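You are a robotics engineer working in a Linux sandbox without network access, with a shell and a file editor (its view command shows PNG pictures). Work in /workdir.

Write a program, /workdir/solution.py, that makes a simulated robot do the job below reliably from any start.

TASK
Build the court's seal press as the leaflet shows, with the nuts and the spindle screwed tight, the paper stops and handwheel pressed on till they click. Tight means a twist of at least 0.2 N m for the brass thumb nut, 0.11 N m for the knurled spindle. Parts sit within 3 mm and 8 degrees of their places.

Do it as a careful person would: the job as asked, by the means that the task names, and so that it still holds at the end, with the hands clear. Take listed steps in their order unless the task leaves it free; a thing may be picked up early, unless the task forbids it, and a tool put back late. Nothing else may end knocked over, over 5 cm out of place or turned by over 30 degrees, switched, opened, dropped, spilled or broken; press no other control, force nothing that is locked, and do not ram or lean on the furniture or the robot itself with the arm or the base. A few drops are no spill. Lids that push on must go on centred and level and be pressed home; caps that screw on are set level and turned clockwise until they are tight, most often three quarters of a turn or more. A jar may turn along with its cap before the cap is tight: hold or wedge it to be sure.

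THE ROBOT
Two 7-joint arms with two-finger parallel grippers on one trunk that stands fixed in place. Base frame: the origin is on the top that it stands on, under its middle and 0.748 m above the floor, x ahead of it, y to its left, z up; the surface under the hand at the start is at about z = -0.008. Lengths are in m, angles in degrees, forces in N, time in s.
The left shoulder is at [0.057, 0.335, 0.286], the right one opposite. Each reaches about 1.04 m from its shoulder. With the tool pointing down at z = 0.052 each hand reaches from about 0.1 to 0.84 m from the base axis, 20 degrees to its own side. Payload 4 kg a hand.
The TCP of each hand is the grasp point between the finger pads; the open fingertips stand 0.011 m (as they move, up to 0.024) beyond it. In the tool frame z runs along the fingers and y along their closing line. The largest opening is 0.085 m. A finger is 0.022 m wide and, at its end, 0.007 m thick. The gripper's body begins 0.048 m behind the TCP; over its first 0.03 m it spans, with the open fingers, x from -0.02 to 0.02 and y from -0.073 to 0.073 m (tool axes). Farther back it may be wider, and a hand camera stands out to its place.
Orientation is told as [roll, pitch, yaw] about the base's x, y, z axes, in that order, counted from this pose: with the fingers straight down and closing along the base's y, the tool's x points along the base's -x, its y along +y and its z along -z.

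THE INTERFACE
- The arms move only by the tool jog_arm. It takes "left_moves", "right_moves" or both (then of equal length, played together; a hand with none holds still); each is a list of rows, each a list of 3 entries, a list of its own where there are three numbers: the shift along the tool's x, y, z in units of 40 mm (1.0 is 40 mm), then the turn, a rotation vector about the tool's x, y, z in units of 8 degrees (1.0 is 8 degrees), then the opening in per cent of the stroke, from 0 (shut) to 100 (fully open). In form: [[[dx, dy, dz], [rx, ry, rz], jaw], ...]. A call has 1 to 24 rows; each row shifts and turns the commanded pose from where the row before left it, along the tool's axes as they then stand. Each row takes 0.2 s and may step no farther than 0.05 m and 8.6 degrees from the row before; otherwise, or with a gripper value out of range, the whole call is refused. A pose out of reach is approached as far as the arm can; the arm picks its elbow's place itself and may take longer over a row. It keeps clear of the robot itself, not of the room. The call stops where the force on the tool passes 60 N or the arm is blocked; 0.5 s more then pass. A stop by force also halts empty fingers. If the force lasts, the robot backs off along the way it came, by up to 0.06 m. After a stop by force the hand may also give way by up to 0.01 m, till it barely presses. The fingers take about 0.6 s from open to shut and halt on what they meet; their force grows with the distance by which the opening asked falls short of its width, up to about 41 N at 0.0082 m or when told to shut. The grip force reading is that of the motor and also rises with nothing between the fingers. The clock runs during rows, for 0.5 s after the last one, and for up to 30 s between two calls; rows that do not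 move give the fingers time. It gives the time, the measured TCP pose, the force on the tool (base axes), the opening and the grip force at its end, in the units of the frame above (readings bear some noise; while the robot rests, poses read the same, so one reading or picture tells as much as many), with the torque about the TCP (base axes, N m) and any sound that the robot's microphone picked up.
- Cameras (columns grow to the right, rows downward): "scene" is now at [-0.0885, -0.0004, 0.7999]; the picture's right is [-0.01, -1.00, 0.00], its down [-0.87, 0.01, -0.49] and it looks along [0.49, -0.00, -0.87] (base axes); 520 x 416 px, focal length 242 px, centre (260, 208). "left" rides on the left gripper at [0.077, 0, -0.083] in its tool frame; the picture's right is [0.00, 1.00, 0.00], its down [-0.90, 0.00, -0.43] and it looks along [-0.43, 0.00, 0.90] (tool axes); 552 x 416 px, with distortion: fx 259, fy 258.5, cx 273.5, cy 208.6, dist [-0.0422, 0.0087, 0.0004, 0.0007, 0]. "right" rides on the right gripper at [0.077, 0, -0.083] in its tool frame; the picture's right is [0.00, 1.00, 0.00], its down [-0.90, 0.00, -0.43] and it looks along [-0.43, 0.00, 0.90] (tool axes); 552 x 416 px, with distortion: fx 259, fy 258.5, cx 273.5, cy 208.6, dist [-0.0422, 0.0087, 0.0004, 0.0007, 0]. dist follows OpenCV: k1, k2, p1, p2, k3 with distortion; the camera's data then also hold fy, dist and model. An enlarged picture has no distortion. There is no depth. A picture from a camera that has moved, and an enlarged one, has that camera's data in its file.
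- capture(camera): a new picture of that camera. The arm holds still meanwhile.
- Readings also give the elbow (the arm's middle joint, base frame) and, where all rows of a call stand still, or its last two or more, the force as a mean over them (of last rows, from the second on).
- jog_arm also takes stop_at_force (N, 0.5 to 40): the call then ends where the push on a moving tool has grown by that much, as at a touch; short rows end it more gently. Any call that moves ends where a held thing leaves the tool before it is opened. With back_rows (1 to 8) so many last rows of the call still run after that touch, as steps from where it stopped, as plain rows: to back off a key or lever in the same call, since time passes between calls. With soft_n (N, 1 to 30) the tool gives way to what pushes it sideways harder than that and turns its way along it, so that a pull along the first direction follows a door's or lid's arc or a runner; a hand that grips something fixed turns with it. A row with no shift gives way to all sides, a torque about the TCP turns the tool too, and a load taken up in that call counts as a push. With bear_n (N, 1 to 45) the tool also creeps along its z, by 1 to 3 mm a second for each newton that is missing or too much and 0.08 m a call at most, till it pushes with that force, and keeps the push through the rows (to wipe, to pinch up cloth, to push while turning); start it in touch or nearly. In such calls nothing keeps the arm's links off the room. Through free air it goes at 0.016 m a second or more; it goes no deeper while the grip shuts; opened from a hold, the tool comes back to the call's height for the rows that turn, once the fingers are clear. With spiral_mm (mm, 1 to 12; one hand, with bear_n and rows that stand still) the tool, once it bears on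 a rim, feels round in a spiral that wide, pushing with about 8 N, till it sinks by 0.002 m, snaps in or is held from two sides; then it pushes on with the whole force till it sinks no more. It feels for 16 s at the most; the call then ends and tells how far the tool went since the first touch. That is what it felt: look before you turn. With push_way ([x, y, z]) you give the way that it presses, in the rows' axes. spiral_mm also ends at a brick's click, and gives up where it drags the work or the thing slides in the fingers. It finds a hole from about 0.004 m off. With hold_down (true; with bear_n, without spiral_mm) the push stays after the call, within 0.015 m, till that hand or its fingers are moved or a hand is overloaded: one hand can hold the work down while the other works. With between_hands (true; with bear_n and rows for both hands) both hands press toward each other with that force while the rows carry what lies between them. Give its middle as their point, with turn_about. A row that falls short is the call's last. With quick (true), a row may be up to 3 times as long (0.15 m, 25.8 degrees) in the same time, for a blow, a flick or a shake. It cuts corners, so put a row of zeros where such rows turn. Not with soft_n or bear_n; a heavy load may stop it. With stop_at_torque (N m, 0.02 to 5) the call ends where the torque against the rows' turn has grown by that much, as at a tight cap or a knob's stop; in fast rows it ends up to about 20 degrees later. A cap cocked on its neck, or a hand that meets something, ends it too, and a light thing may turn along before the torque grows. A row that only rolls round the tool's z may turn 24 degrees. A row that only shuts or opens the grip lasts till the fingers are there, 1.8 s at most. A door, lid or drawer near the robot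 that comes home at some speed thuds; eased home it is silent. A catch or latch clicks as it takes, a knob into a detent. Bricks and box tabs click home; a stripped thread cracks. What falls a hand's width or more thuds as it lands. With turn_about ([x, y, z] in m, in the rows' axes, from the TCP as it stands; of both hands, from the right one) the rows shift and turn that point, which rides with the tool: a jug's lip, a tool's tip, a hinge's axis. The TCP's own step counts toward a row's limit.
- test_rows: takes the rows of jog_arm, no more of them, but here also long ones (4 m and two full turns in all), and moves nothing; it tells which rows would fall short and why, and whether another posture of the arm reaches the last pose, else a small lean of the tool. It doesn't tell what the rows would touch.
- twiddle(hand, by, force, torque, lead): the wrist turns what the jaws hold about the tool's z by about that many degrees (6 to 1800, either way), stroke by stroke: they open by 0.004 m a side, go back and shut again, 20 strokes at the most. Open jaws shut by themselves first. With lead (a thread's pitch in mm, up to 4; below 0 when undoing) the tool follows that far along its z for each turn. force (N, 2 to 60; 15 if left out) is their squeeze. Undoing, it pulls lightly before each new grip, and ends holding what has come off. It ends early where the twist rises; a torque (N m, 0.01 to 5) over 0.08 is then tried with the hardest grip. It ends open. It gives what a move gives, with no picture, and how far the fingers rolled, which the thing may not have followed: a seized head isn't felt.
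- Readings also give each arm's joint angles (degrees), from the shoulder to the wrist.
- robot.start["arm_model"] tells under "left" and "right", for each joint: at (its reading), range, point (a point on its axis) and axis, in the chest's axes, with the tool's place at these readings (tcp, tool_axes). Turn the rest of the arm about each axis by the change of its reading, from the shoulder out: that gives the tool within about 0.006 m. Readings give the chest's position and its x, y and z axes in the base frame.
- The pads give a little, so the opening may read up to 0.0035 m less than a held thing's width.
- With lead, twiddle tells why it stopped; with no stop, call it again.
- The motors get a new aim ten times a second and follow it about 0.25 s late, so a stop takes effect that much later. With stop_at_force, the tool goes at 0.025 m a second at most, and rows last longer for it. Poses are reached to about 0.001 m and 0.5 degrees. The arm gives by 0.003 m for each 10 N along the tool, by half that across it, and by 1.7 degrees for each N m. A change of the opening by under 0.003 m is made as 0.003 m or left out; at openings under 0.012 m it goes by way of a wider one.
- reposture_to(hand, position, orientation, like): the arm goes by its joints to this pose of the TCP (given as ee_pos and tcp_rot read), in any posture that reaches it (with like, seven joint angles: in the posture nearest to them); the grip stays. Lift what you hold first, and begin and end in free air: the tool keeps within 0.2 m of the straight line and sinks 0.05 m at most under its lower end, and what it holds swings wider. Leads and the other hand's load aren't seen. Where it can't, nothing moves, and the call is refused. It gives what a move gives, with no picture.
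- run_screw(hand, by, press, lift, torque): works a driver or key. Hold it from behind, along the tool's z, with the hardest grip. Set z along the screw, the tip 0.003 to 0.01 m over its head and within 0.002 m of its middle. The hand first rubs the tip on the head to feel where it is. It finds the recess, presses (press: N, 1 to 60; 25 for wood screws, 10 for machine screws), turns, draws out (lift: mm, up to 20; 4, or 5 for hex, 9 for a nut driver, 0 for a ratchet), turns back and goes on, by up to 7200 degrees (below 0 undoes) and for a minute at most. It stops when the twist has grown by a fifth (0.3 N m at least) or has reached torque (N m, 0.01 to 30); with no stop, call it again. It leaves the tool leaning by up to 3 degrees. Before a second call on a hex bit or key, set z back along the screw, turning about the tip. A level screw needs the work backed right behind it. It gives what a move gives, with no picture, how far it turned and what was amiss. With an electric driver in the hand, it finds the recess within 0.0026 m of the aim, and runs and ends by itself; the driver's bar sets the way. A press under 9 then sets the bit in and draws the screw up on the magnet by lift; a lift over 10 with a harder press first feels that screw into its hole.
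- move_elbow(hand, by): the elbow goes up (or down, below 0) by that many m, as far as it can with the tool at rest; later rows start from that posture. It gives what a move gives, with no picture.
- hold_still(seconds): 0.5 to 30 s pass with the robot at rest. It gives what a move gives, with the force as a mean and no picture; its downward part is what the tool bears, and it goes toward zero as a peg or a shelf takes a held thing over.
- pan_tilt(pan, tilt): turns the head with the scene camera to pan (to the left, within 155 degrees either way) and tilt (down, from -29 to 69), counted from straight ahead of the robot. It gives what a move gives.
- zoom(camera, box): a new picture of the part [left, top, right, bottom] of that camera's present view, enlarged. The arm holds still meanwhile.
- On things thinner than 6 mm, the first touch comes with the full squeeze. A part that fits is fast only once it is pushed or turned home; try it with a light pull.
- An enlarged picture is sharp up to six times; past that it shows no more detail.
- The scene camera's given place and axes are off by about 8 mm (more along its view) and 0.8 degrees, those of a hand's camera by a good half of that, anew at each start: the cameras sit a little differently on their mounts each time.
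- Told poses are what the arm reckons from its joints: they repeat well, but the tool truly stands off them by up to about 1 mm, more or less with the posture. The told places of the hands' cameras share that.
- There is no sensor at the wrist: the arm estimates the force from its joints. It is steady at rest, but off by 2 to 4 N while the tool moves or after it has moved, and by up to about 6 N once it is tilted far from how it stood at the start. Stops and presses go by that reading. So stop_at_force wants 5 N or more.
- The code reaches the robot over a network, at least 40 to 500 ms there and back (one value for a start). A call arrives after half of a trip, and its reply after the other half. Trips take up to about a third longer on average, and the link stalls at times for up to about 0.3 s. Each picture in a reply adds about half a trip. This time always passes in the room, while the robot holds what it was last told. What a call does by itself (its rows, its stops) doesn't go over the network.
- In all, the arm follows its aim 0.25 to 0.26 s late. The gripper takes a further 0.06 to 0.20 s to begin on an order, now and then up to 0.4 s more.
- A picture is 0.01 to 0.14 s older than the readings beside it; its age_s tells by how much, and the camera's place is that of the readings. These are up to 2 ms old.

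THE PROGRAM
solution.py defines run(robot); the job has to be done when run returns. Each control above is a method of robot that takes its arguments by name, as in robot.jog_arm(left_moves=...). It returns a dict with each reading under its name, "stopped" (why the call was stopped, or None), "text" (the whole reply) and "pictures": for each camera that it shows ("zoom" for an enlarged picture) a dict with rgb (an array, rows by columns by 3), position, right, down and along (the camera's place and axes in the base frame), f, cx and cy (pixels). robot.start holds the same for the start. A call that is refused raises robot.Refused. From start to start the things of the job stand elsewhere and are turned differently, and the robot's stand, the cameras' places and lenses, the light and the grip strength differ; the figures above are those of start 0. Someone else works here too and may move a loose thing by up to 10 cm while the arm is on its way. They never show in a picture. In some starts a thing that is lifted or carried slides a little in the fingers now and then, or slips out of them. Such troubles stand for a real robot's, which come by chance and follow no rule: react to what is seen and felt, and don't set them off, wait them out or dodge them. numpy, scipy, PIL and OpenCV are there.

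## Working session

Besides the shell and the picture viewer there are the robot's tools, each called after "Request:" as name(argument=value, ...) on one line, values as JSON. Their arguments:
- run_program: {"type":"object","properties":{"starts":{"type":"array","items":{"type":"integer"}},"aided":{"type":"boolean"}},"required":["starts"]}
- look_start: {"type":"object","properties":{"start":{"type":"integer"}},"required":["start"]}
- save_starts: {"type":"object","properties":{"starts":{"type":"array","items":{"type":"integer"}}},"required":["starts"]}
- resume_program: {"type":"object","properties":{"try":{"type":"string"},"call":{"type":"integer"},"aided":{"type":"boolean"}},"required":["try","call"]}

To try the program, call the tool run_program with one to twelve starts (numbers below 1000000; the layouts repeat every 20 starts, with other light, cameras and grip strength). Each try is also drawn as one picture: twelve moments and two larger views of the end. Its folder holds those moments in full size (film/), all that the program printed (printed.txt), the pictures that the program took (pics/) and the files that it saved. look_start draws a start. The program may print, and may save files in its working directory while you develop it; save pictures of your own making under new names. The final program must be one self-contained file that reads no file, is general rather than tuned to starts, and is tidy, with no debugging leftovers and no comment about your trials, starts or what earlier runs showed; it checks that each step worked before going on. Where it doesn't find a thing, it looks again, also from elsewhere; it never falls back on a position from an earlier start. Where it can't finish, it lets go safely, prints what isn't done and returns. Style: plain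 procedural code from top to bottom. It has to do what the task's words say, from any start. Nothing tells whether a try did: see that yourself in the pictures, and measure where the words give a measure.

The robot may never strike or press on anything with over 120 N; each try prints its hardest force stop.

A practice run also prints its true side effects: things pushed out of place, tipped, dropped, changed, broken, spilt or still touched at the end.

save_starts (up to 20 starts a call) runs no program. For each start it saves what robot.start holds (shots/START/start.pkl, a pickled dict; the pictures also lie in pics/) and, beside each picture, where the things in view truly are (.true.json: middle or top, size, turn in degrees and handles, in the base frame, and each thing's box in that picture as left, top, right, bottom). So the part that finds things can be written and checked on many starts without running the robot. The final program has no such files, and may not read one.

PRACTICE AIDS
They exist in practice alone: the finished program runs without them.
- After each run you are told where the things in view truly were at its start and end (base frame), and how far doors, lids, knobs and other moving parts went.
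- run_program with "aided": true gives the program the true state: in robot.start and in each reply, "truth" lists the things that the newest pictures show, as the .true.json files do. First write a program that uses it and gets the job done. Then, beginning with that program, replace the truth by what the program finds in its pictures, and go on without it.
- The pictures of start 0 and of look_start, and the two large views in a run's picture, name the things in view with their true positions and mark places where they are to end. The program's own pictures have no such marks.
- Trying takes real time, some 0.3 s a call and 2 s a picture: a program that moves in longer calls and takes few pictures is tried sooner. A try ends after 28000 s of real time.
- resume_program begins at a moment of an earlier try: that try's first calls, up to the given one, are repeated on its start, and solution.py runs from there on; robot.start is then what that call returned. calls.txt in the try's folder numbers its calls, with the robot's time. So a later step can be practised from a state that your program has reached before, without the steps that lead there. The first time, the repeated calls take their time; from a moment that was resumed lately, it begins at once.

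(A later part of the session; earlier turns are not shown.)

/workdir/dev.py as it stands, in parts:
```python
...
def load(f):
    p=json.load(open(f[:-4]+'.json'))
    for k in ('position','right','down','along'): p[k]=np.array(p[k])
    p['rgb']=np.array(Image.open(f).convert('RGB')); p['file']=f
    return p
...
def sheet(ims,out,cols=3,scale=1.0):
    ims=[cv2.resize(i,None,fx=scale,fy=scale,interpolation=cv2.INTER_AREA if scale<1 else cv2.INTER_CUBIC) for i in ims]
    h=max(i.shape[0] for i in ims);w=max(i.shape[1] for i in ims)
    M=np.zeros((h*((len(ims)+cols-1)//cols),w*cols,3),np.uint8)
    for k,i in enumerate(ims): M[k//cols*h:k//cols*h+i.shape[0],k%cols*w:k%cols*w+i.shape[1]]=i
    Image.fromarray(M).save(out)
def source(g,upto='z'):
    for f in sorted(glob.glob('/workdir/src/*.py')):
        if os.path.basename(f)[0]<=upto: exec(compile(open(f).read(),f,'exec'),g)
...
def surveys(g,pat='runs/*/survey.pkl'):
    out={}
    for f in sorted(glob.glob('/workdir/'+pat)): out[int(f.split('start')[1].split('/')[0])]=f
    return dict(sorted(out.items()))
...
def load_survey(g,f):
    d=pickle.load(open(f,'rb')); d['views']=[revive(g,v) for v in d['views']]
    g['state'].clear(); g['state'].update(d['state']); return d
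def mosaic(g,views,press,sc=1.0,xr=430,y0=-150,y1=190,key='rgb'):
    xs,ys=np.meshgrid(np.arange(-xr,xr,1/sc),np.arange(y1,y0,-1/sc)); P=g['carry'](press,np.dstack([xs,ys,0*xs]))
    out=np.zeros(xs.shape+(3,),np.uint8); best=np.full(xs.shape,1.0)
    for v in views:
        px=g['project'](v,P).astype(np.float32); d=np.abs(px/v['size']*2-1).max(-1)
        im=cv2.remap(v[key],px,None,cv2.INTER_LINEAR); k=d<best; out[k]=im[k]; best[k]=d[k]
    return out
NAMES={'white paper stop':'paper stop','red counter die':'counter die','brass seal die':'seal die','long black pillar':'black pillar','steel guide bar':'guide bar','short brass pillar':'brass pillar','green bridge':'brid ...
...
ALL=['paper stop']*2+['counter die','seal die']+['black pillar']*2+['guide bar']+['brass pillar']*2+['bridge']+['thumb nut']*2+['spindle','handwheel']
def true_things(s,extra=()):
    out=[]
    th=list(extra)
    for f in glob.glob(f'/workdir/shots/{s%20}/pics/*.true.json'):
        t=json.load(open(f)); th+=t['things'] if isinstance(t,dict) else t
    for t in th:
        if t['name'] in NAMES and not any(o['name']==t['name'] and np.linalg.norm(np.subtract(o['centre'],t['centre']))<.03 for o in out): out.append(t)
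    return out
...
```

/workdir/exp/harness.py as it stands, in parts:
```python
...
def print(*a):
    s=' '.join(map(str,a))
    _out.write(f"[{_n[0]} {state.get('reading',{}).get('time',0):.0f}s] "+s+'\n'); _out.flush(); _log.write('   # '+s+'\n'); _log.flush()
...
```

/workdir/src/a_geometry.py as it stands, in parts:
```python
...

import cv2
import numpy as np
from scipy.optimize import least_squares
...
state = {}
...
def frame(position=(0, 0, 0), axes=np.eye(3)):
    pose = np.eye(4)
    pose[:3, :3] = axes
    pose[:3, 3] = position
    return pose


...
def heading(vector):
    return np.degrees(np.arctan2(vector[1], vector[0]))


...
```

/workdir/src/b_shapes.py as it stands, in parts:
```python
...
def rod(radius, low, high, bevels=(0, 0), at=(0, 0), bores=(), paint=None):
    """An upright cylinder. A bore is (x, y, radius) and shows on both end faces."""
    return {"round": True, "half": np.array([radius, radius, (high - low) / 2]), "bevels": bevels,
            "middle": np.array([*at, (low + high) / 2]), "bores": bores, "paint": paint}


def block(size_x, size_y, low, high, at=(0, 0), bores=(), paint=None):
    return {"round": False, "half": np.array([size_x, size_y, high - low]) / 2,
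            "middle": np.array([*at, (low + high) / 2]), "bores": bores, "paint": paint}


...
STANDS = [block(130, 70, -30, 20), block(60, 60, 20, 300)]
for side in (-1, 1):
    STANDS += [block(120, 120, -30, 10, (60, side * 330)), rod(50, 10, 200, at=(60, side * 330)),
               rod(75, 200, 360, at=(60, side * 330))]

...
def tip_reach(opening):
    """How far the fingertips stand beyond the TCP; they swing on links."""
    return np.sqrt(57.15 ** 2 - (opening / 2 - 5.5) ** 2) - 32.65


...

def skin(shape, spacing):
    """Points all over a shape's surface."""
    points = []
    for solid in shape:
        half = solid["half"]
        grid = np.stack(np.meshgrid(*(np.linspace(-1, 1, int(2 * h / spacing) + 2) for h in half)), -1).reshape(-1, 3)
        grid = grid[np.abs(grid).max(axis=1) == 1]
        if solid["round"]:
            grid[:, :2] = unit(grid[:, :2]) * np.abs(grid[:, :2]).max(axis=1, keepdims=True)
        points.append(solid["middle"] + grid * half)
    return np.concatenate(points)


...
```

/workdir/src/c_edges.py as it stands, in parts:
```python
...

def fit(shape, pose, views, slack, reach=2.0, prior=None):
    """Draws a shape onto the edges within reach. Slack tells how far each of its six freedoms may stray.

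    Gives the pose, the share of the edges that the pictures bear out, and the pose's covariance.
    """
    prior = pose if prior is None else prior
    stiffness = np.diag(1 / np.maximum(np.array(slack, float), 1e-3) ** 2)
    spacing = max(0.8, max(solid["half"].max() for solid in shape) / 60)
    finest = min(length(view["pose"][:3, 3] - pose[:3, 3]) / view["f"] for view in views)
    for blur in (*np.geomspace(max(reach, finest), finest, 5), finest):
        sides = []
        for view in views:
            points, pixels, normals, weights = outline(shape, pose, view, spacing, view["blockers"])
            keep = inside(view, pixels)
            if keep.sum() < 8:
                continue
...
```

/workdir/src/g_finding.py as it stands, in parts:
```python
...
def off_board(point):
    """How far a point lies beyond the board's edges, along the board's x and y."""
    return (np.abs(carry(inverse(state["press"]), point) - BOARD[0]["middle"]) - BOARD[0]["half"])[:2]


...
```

View /workdir/start0/pics/000_scene.png

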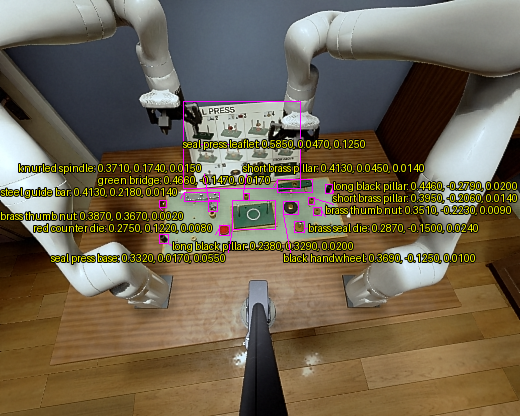

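```bash
cd /workdir && cat > /tmp/l.py <<'E'
import sys; sys.path.insert(0,'/workdir')
from dev import *
source(globals()); G=globals()
for s,f in surveys(G).items():
    d=pickle.load(open(f,'rb')); P=d['state']['press']
    tr=true_things(s,d['truth'])
    line=f"{s:2d} P({P[0,3]:.0f},{P[1,3]:.0f}) "
    for n in dict.fromkeys(ALL):
        for t in tr:
            if NAMES[t['name']]==n:
                c=1000*np.array(t['centre']); 
                line+=f"{n.split()[0][:3]}{n.split()[-1][:1]}({c[0]:.0f},{c[1]:.0f}"+(f",t{t['tilt']:.0f}" if t['tilt']>3 else '')+(",T" if off_board.__globals__['state'].update(press=P) or off_board(c).max()>0 else '')+") "
    print(line)
E
python /tmp/l.py
```

```text
 0 P(331,16) paps(437,296,t90) paps(344,-345,t90,T) coud(275,122) sead(287,-150) blap(238,329) blap(446,-279) guib(413,218) brap(413,45) brap(395,-206) brib(466,-147) thun(387,367,t23,T) thun(351,-223) spis(371,174,t90) hanh(369,-125) 
 1 P(300,3) paps(258,298,t90) paps(250,-257,t90) coud(252,169) sead(380,-64) blap(360,231) blap(376,-294) guib(425,180) brap(353,95) brap(221,-312) brib(383,-197) thun(340,329) thun(432,-263,t22,T) spis(316,222,t90) hanh(303,-143) 
 2 P(336,-68) paps(363,214,t90) paps(364,-458,t90,T) coud(351,148) sead(422,-114) blap(328,219) blap(400,-397) guib(462,109) brap(387,94) brap(474,-343,t90,T) brib(418,-268) thun(371,259) thun(345,-363) spis(380,44,t90) hanh(277,-209) 
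 3 P(276,26) paps(268,308,t90) paps(338,-205,t90) coud(381,6) sead(215,-136) blap(328,288) blap(391,-286) guib(377,218) brap(270,189) brap(185,-293) brib(386,-162) thun(250,345) thun(275,-294) spis(326,135,t90) hanh(300,-119) 
 4 P(246,66) paps(236,381,t90) paps(218,-247,t90) coud(216,213) sead(177,-92) blap(317,310) blap(311,-211) guib(355,254) brap(270,165) brap(349,-248) brib(333,-4) thun(399,306) thun(238,-188) spis(273,237,t90) hanh(262,-79) 
 5 P(306,2) paps(353,269,t90) paps(337,-273,t90) coud(226,59) sead(423,-76) blap(247,296) blap(348,-318) guib(424,185) brap(324,171) brap(460,-281,t90,T) brib(398,-194) thun(309,306) thun(271,-319) spis(226,-58,t90) hanh(256,-164) 
 6 P(293,32) paps(424,321,t90) paps(228,-323,t90,T) coud(408,117) sead(235,-161) blap(333,270) blap(195,-282) guib(404,219) brap(278,150) brap(219,-245) brib(401,-162) thun(283,302) thun(341,-287) spis(233,214,t90) hanh(307,-157) 
 7 P(342,12) paps(363,289,t90) paps(430,-260,t90) coud(462,60) sead(455,-41) blap(361,252) blap(355,-344,t90,T) guib(427,212) brap(416,47) brap(451,-269) brib(466,-166) thun(414,307) thun(350,-271) spis(405,-138,t90) hanh(298,-123) 
 8 P(252,-9) paps(331,273,t90) paps(189,-306,t90) coud(217,164) sead(172,-156) blap(295,264) blap(303,-241) guib(357,181) brap(356,71) brap(254,-249) brib(357,-199) thun(237,271) thun(194,-269) spis(304,174,t90) hanh(272,-154) 
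 9 P(333,-34) paps(309,314,t90,T) paps(242,-398,t90,T) coud(369,158) sead(290,-250) blap(246,292) blap(223,-302) guib(448,151) brap(257,4) brap(387,-258) brib(398,-160) thun(485,268) thun(440,-365) spis(398,90,t90) hanh(452,22) 
10 P(315,-96) paps(303,263,t90,T) paps(415,-391,t90) coud(393,-154) sead(255,-226) blap(428,193) blap(210,-413) guib(442,80) brap(257,27) brap(374,-462,t90,T) brib(397,-297) thun(505,148,t42,T) thun(295,-423) spis(386,77,t90) hanh(318,-242) 
11 P(274,0) paps(411,296,t90) paps(315,-268,t90) coud(354,-83) sead(191,-176) blap(233,366,t90,T) blap(193,-247) guib(401,176) brap(353,92) brap(208,-304) brib(357,-201) thun(362,263) thun(273,-323) spis(404,25,t90) hanh(278,-147) 
12 P(297,-11) paps(286,351,t90,T) paps(240,-320,t90) coud(377,187) sead(249,-197) blap(497,236,t90,T) blap(183,-284) guib(425,165) brap(367,83) brap(342,-376,t90,T) brib(379,-212) thun(406,320,t22,T) thun(258,-266) spis(199,-108,t90) hanh(395,-49) 
13 P(287,-6) paps(226,323,t90) paps(325,-277,t90) coud(368,-19) sead(205,-151) blap(293,261) blap(412,-319) guib(392,184) brap(408,86) brap(352,-364,t90,T) brib(393,-196) thun(344,248) thun(272,-312) spis(219,82,t90) hanh(300,-191) 
14 P(326,10) paps(301,353,t90,T) paps(410,-317,t140,T) coud(238,110) sead(327,-160) blap(175,323) blap(458,-270) guib(408,211) brap(304,163) brap(382,-224) brib(454,-166) thun(377,326) thun(342,-260) spis(419,105,t90) hanh(444,-45) 
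15 P(345,-59) paps(369,265,t90) paps(332,-346,t90) coud(308,157) sead(261,-141) blap(270,261) blap(384,-314) guib(449,131) brap(327,42) brap(287,-365) brib(452,-249) thun(330,256) thun(468,-352) spis(333,95,t90) hanh(439,-106) 
16 P(272,-23) paps(370,249,t90) paps(162,-372,t90,T) coud(381,19) sead(236,-129) blap(346,214) blap(150,-275) guib(390,159) brap(261,191) brap(429,-307,t90,T) brib(364,-190) thun(260,288) thun(238,-332) spis(346,127,t90) hanh(365,-77) 
17 P(339,106) paps(306,387,t90) paps(308,-138,t90) coud(303,279) sead(440,122) blap(358,352) blap(363,-245,t90,T) guib(441,297) brap(329,205) brap(471,-176) brib(448,-83) thun(364,445,t41,T) thun(398,-117) spis(455,61,t90) hanh(313,-62) 
18 P(285,-18) paps(255,227,t90) paps(349,-316,t90) coud(217,114) sead(261,-213) blap(334,252) blap(316,-261) guib(402,164) brap(338,157) brap(203,-273) brib(376,-215) thun(368,296) thun(226,-329) spis(275,-142,t90) hanh(383,-60) 
19 P(300,-11) paps(316,223,t90) paps(263,-240,t90) coud(239,116) sead(420,-43) blap(445,271) blap(185,-301) guib(411,176) brap(334,166) brap(335,-281) brib(398,-204) thun(361,315) thun(186,-345,t42,T) spis(408,23,t90) hanh(314,-156) 
```

```bash
cd /workdir && ls v | head -80; ls runs; ls runs/015* | head -30; cat > /tmp/m.py <<'E'
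import sys; sys.path.insert(0,'/workdir')
from dev import *
source(globals()); G=globals()
ims=[]
for s in map(int,sys.argv[1:]):
    d=load_survey(G,surveys(G)[s]); ims.append(mosaic(G,d['views'],state['press'],1.6))
sheet(ims,'/workdir/v/mos.png',1)
E
python /tmp/m.py 10 14 16
```

```text
a.png
b.png
s6.png
002_start0
003_start0
004_start10
004_start17
005_start3
006_start3
007_start3
008_start3
009_start6
009_start8
010_start0
010_start1
010_start10
010_start2
010_start3
010_start4
010_start5
010_start6
010_start7
010_start9
011_start4
012_start4
013_start11
013_start12
013_start13
013_start14
013_start15
013_start16
013_start17
013_start18
013_start19
013_start4
014_start4
015_start4
calls.txt
film
film.png
log.txt
out.txt
pics
printed.txt
solution.py
survey.pkl
```

View /workdir/v/mos.png

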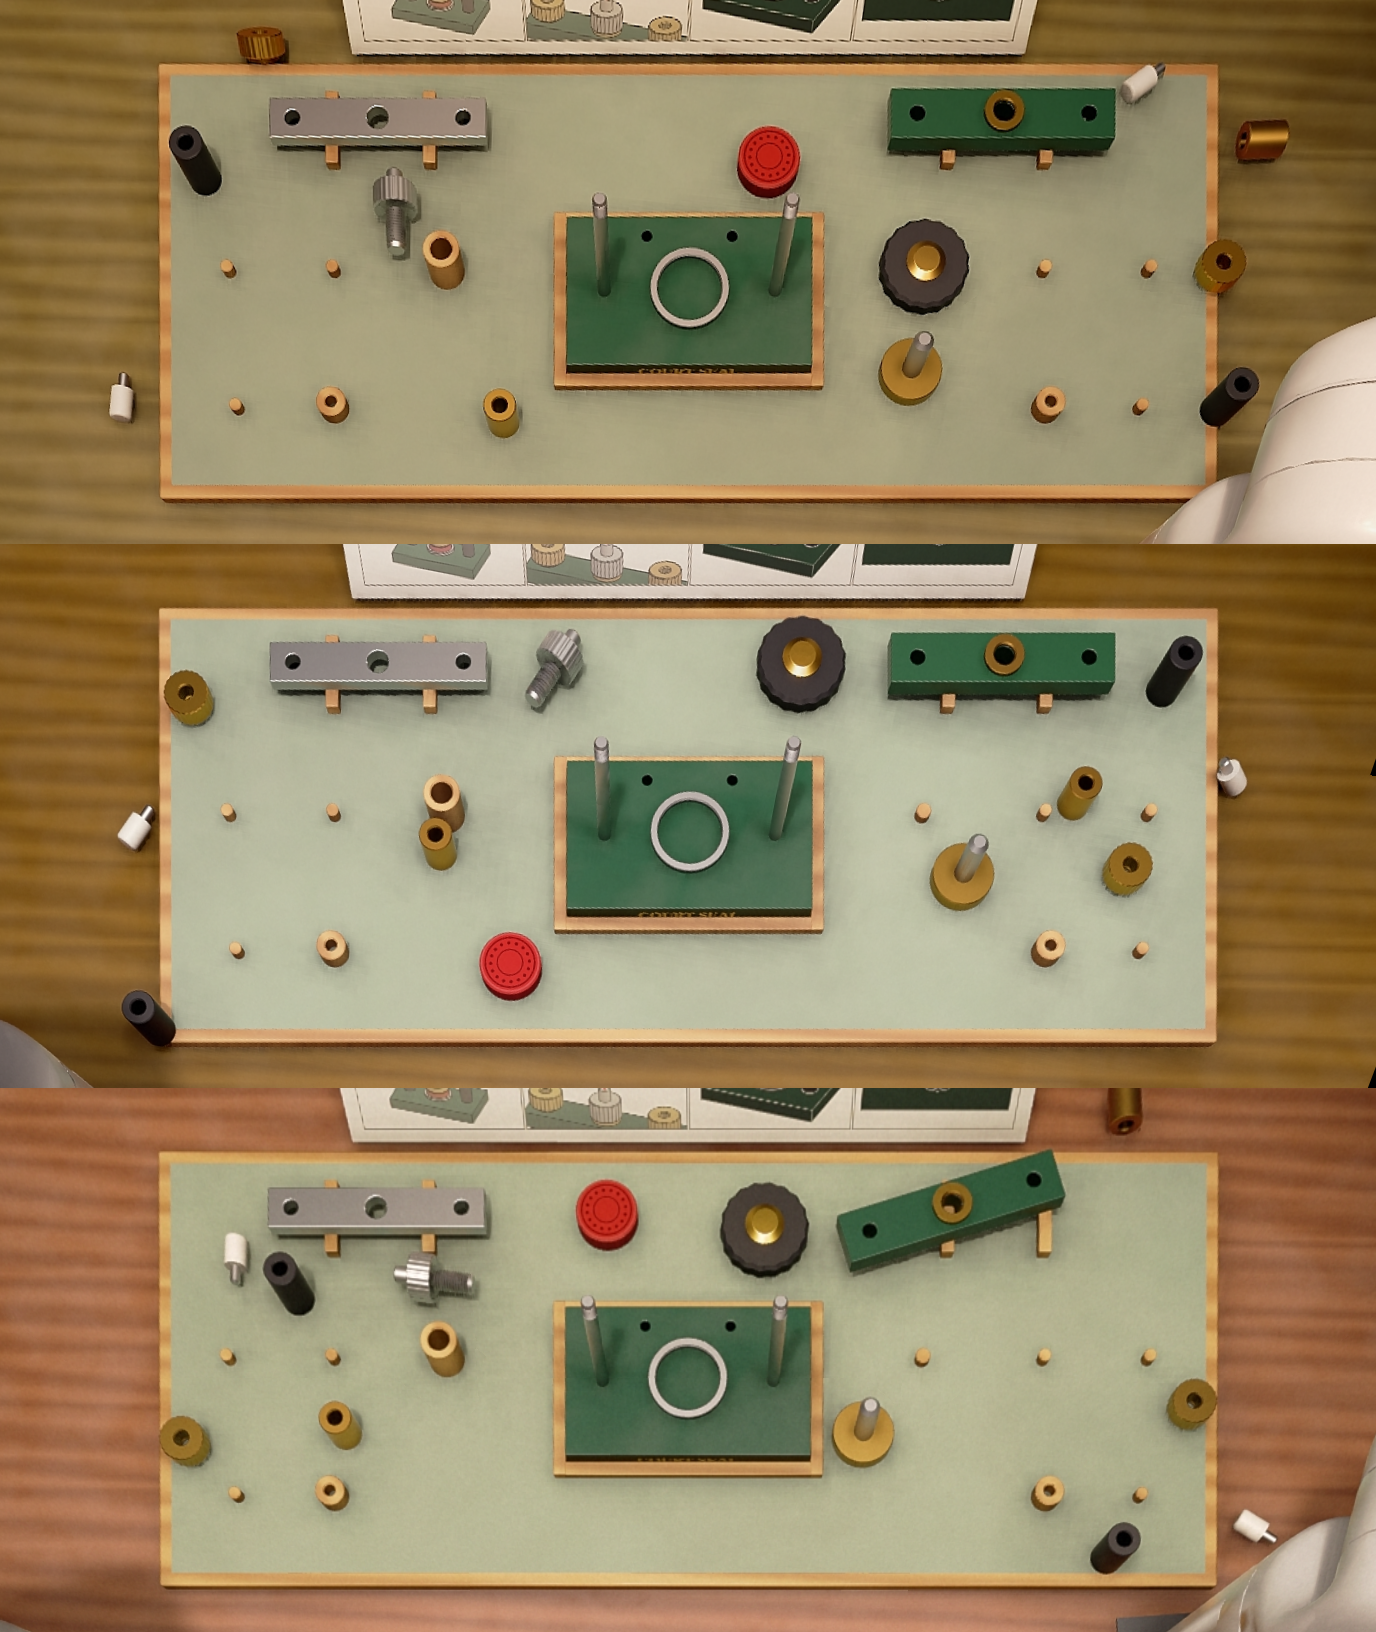

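```bash
cd /workdir && cat /tmp/p.py; python /tmp/p.py "10:spindle" "14:guide bar" "16:paper stop"; ls -la v
```

```text
from dev import *
import sys
source(globals()); G=globals()
ims=[]
S=surveys(G)
for a in sys.argv[1:]:
    s,name=a.split(':'); s=int(s)
    d=load_survey(G,S[s]); views=d['views']; state['parts']=[]
    for v in views: v['pm']=(v['rgb']*0.35+paint_map(v,SHAPES[name][0]['paint'])[...,None]*165).astype(np.uint8)
    o=mosaic(G,views,state['press'],0.9,500,-230,280,key='pm')
    for k,p in enumerate(likely_spots(name,views)):
        q=carry(inverse(state['press']),p); cv2.putText(o,str(k),(int((q[0]+500)*.9)-5,int((280-q[1])*.9)+5),0,0.5,(255,0,0),2)
    cv2.putText(o,a,(5,25),0,0.7,(255,255,0),2); ims.append(o)
sheet(ims,'v/a.png',2,0.9)
total 5476
drwxr-xr-x 2 agent agent    4096 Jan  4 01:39 .
drwxr-xr-x 9 agent agent    4096 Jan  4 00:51 ..
-rw-r--r-- 1 agent agent  924764 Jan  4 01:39 a.png
-rw-r--r-- 1 agent agent  777529 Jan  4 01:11 b.png
-rw-r--r-- 1 agent agent 2318844 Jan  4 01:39 mos.png
-rw-r--r-- 1 agent agent 1569025 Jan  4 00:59 s6.png
```

View /workdir/v/a.png

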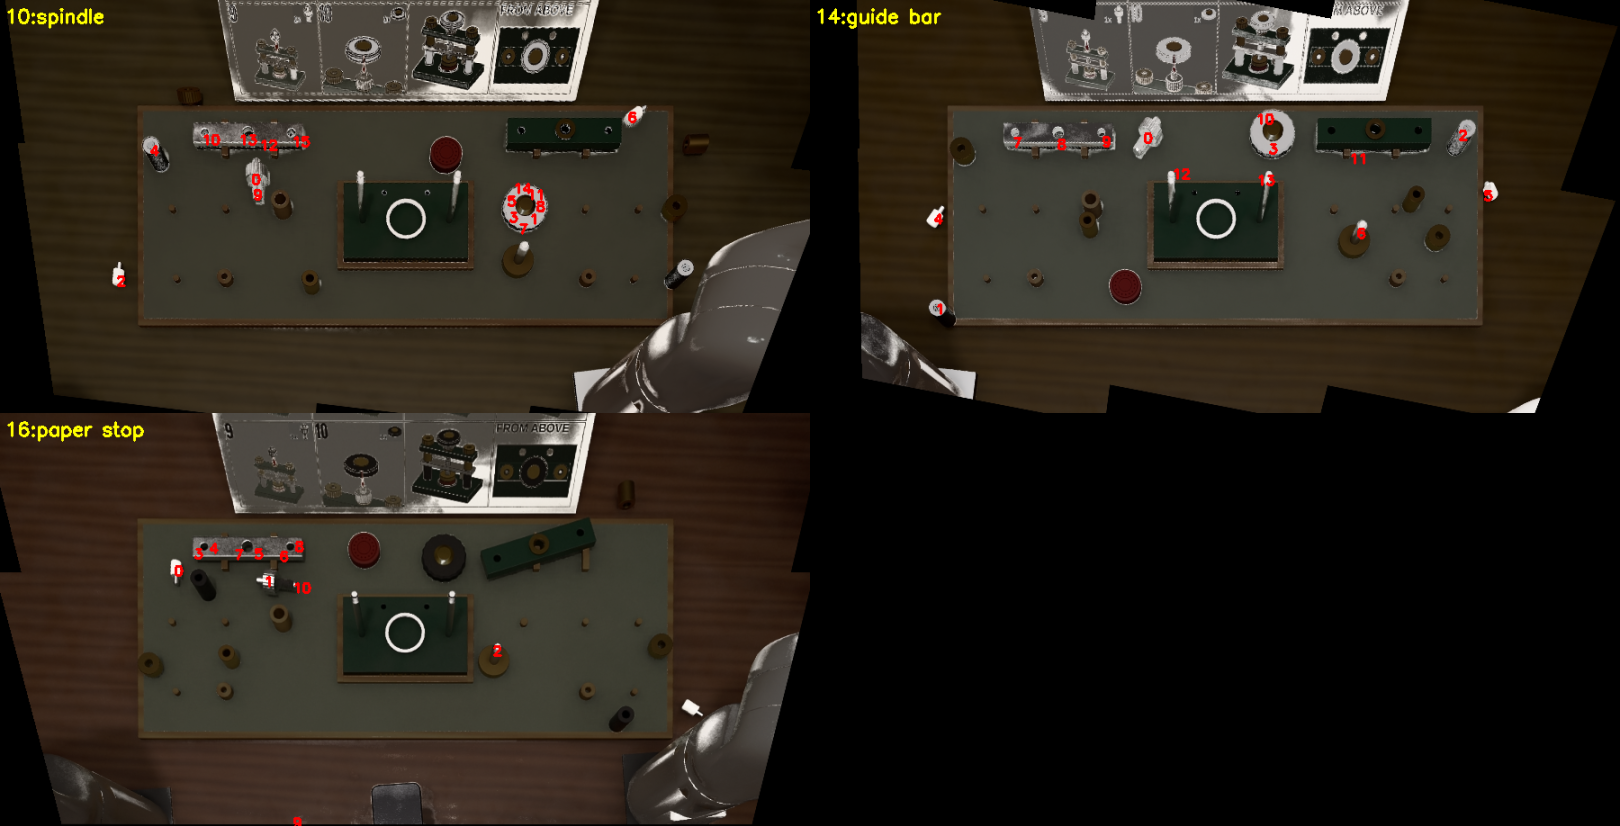

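```bash
cd /workdir && python - <<'E'
import re
p='src/b_shapes.py'; s=open(p).read()
s=s.replace("""    STANDS += [block(120, 120, -30, 10, (60, side * 330)), rod(50, 10, 200, at=(60, side * 330)),
               rod(75, 200, 360, at=(60, side * 330))]""","""    STANDS += [block(120, 120, -30, 10, (60, side * 330)), rod(50, 10, 340, at=(60, side * 330))]""")
open(p,'w').write(s)
E
python exp/det.py 10 14 16 2>&1 | tail; python - <<'E'
from dev import *
source(globals()); G=globals()
st=pickle.load(open('/tmp/state14.pkl','rb'))
for sc,n,P in sorted(st['found'],key=lambda x:-x[0]):
    if n=='guide bar': print(round(sc,2),P[:3,3].round(1),heading(P[:3,0]))
print([t for t in true_things(14) if 'guide' in t['name']])
E
```

```text
['paper stop', 'counter die', 'seal die', 'black pillar', 'guide bar', 'brass pillar', 'bridge', 'thumb nut', 'spindle', 'handwheel']
10  22s 53 42 [14]| 68 [ 8]| 71 [14]| 72 65 [11]| 30 [12]| 57 56 [26]| 61 [ 0]| 59 45(e4,t1) [24]| 34 [13]| 69 [18]| 
14  20s 53 46 [12]| 64 [ 0]| 66 [21]| 75 53 [14]| 26(e307,t0) [13]| 59 53 [23]| 59 [ 0]| 58 48 [28]| 42 [13]| 65 [11]| 
16  19s 49(e3,t0) 39 [13]| 57 [ 7]| 50 [14]| 71 67 [22]| 34 [25]| 55(e3,t0) 53 [29]| 57 [ 0]| 57 56 [25]| 30 [12]| 66 [26]| 
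0.26 [506.7 -79.2  -4.5] 96.79827701503238
0.26 [506.7 -79.3  -4.5] 96.79394538866772
0.24 [407.6 211.1  13.5] 96.88187982909218
0.24 [407.6 211.1  13.5] 96.87973976355059
0.18 [ 515.5 -152.2   -4.5] 96.95515825552559
0.13 [485.7  93.5  -4.5] 96.86672820947909
0.11 [494.6  41.2  -4.5] 99.91013557756452
0.09 [239.6 346.3  -4.5] 7.500573874718878
0.09 [133.3 336.2  -4.5] 57.1217685163807
0.08 [ 464.5 -217.8   13.5] 96.67369360036477
0.08 [ 426.6 -286.8    5.5] 7.054778235917076
0.07 [402.8 -56.    5.5] 174.89105029905915
0.05 [386.7 100.9   5.5] 2.016853059146733
0.04 [ 370.4 -207.3    5.5] 128.18444666152968
[{'name': 'steel guide bar', 'centre': [0.408, 0.211, 0.014], 'size': [0.132, 0.024, 0.008], 'yaw': -83.0, 'tilt': 0, 'foot_top_z': [0.01, 0.018], 'box': [171, 156, 209, 169]}]
```

```bash
cd /workdir && python - <<'E'
def sub(p,a,b,n=1):
    s=open(p).read(); assert s.count(a)>=1,(p,a); open(p,'w').write(s.replace(a,b) if n==0 else s.replace(a,b,n))
open('ed.py','w').write('''def sub(p,a,b,n=1):
    import glob
    if '/' not in p: p=glob.glob('/workdir/src/'+p+'_*.py')[0]
    s=open(p).read(); assert s.count(a)==n or (n==0 and a in s),(p,a,s.count(a)); open(p,'w').write(s.replace(a,b))
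''')
from ed import sub
sub('a','import cv2\n','from functools import lru_cache\n\nimport cv2\n')
sub('b','''def skin(shape, spacing):''','''def fingers(opening):
    """What backs the pads, and the links that carry them, in the tool's frame."""
    shape = []
    for side in (-1, 1):
        shape += [block(15, 13, -18, tip_reach(opening) - 6.5, (0, side * (opening / 2 + 7.5))),
                  block(28, 33, -60, tip_reach(opening) - 42, (0, side * (opening / 2 + 19.5)))]
    return shape


PALM = [block(36, 146, -100, -48), rod(46, -300, -100), block(20, 44, -122, -85, (-45, 0)),
        block(66, 28, -117, -84, (66, 0)), block(47, 94, -165, -143, (56.5, 0))]


def skin(shape, spacing):''')
sub('c','''def fit(shape, pose, views, slack, reach=2.0, prior=None):
    """Draws a shape onto the edges within reach. Slack tells how far each of its six freedoms may stray.
''','''def fit(shape, pose, views, slack, reach=2.0, prior=None, axes=np.eye(3)):
    """Draws a shape onto the edges within reach. Slack tells how far it may shift along and turn about the axes.
''')
sub('c','''    stiffness = np.diag(1 / np.maximum(np.array(slack, float), 1e-3) ** 2)
''','''    freedoms = np.kron(np.eye(2), axes) / np.maximum(slack, 1e-3)
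    stiffness = freedoms @ freedoms.T
''')
E
cat runs/006_start3/calls.txt | head -5; grep -h "sound\|heard\|click" runs/*/log.txt | head -3; python - <<'E'
import pickle
d=pickle.load(open('/workdir/shots/0/start.pkl','rb')); print([k for k in d])
E
```

```text
1 2.6 s reposture_to
2 5.9 s reposture_to
3 8.8 s jog_arm
4 9.2 s zoom
5 9.8 s zoom
['stopped', 'text', 'time', 'left_ee_pos', 'left_tcp_rot', 'left_contact_force', 'left_moment', 'left_opening', 'left_grasp_force', 'left_joint angles', 'left_elbow', 'right_ee_pos', 'right_tcp_rot', 'right_contact_force', 'right_moment', 'right_opening', 'right_grasp_force', 'right_joint angles', 'right_elbow', 'chest position', 'chest axes', 'head pan, tilt', 'pictures', 'arm_model']
```

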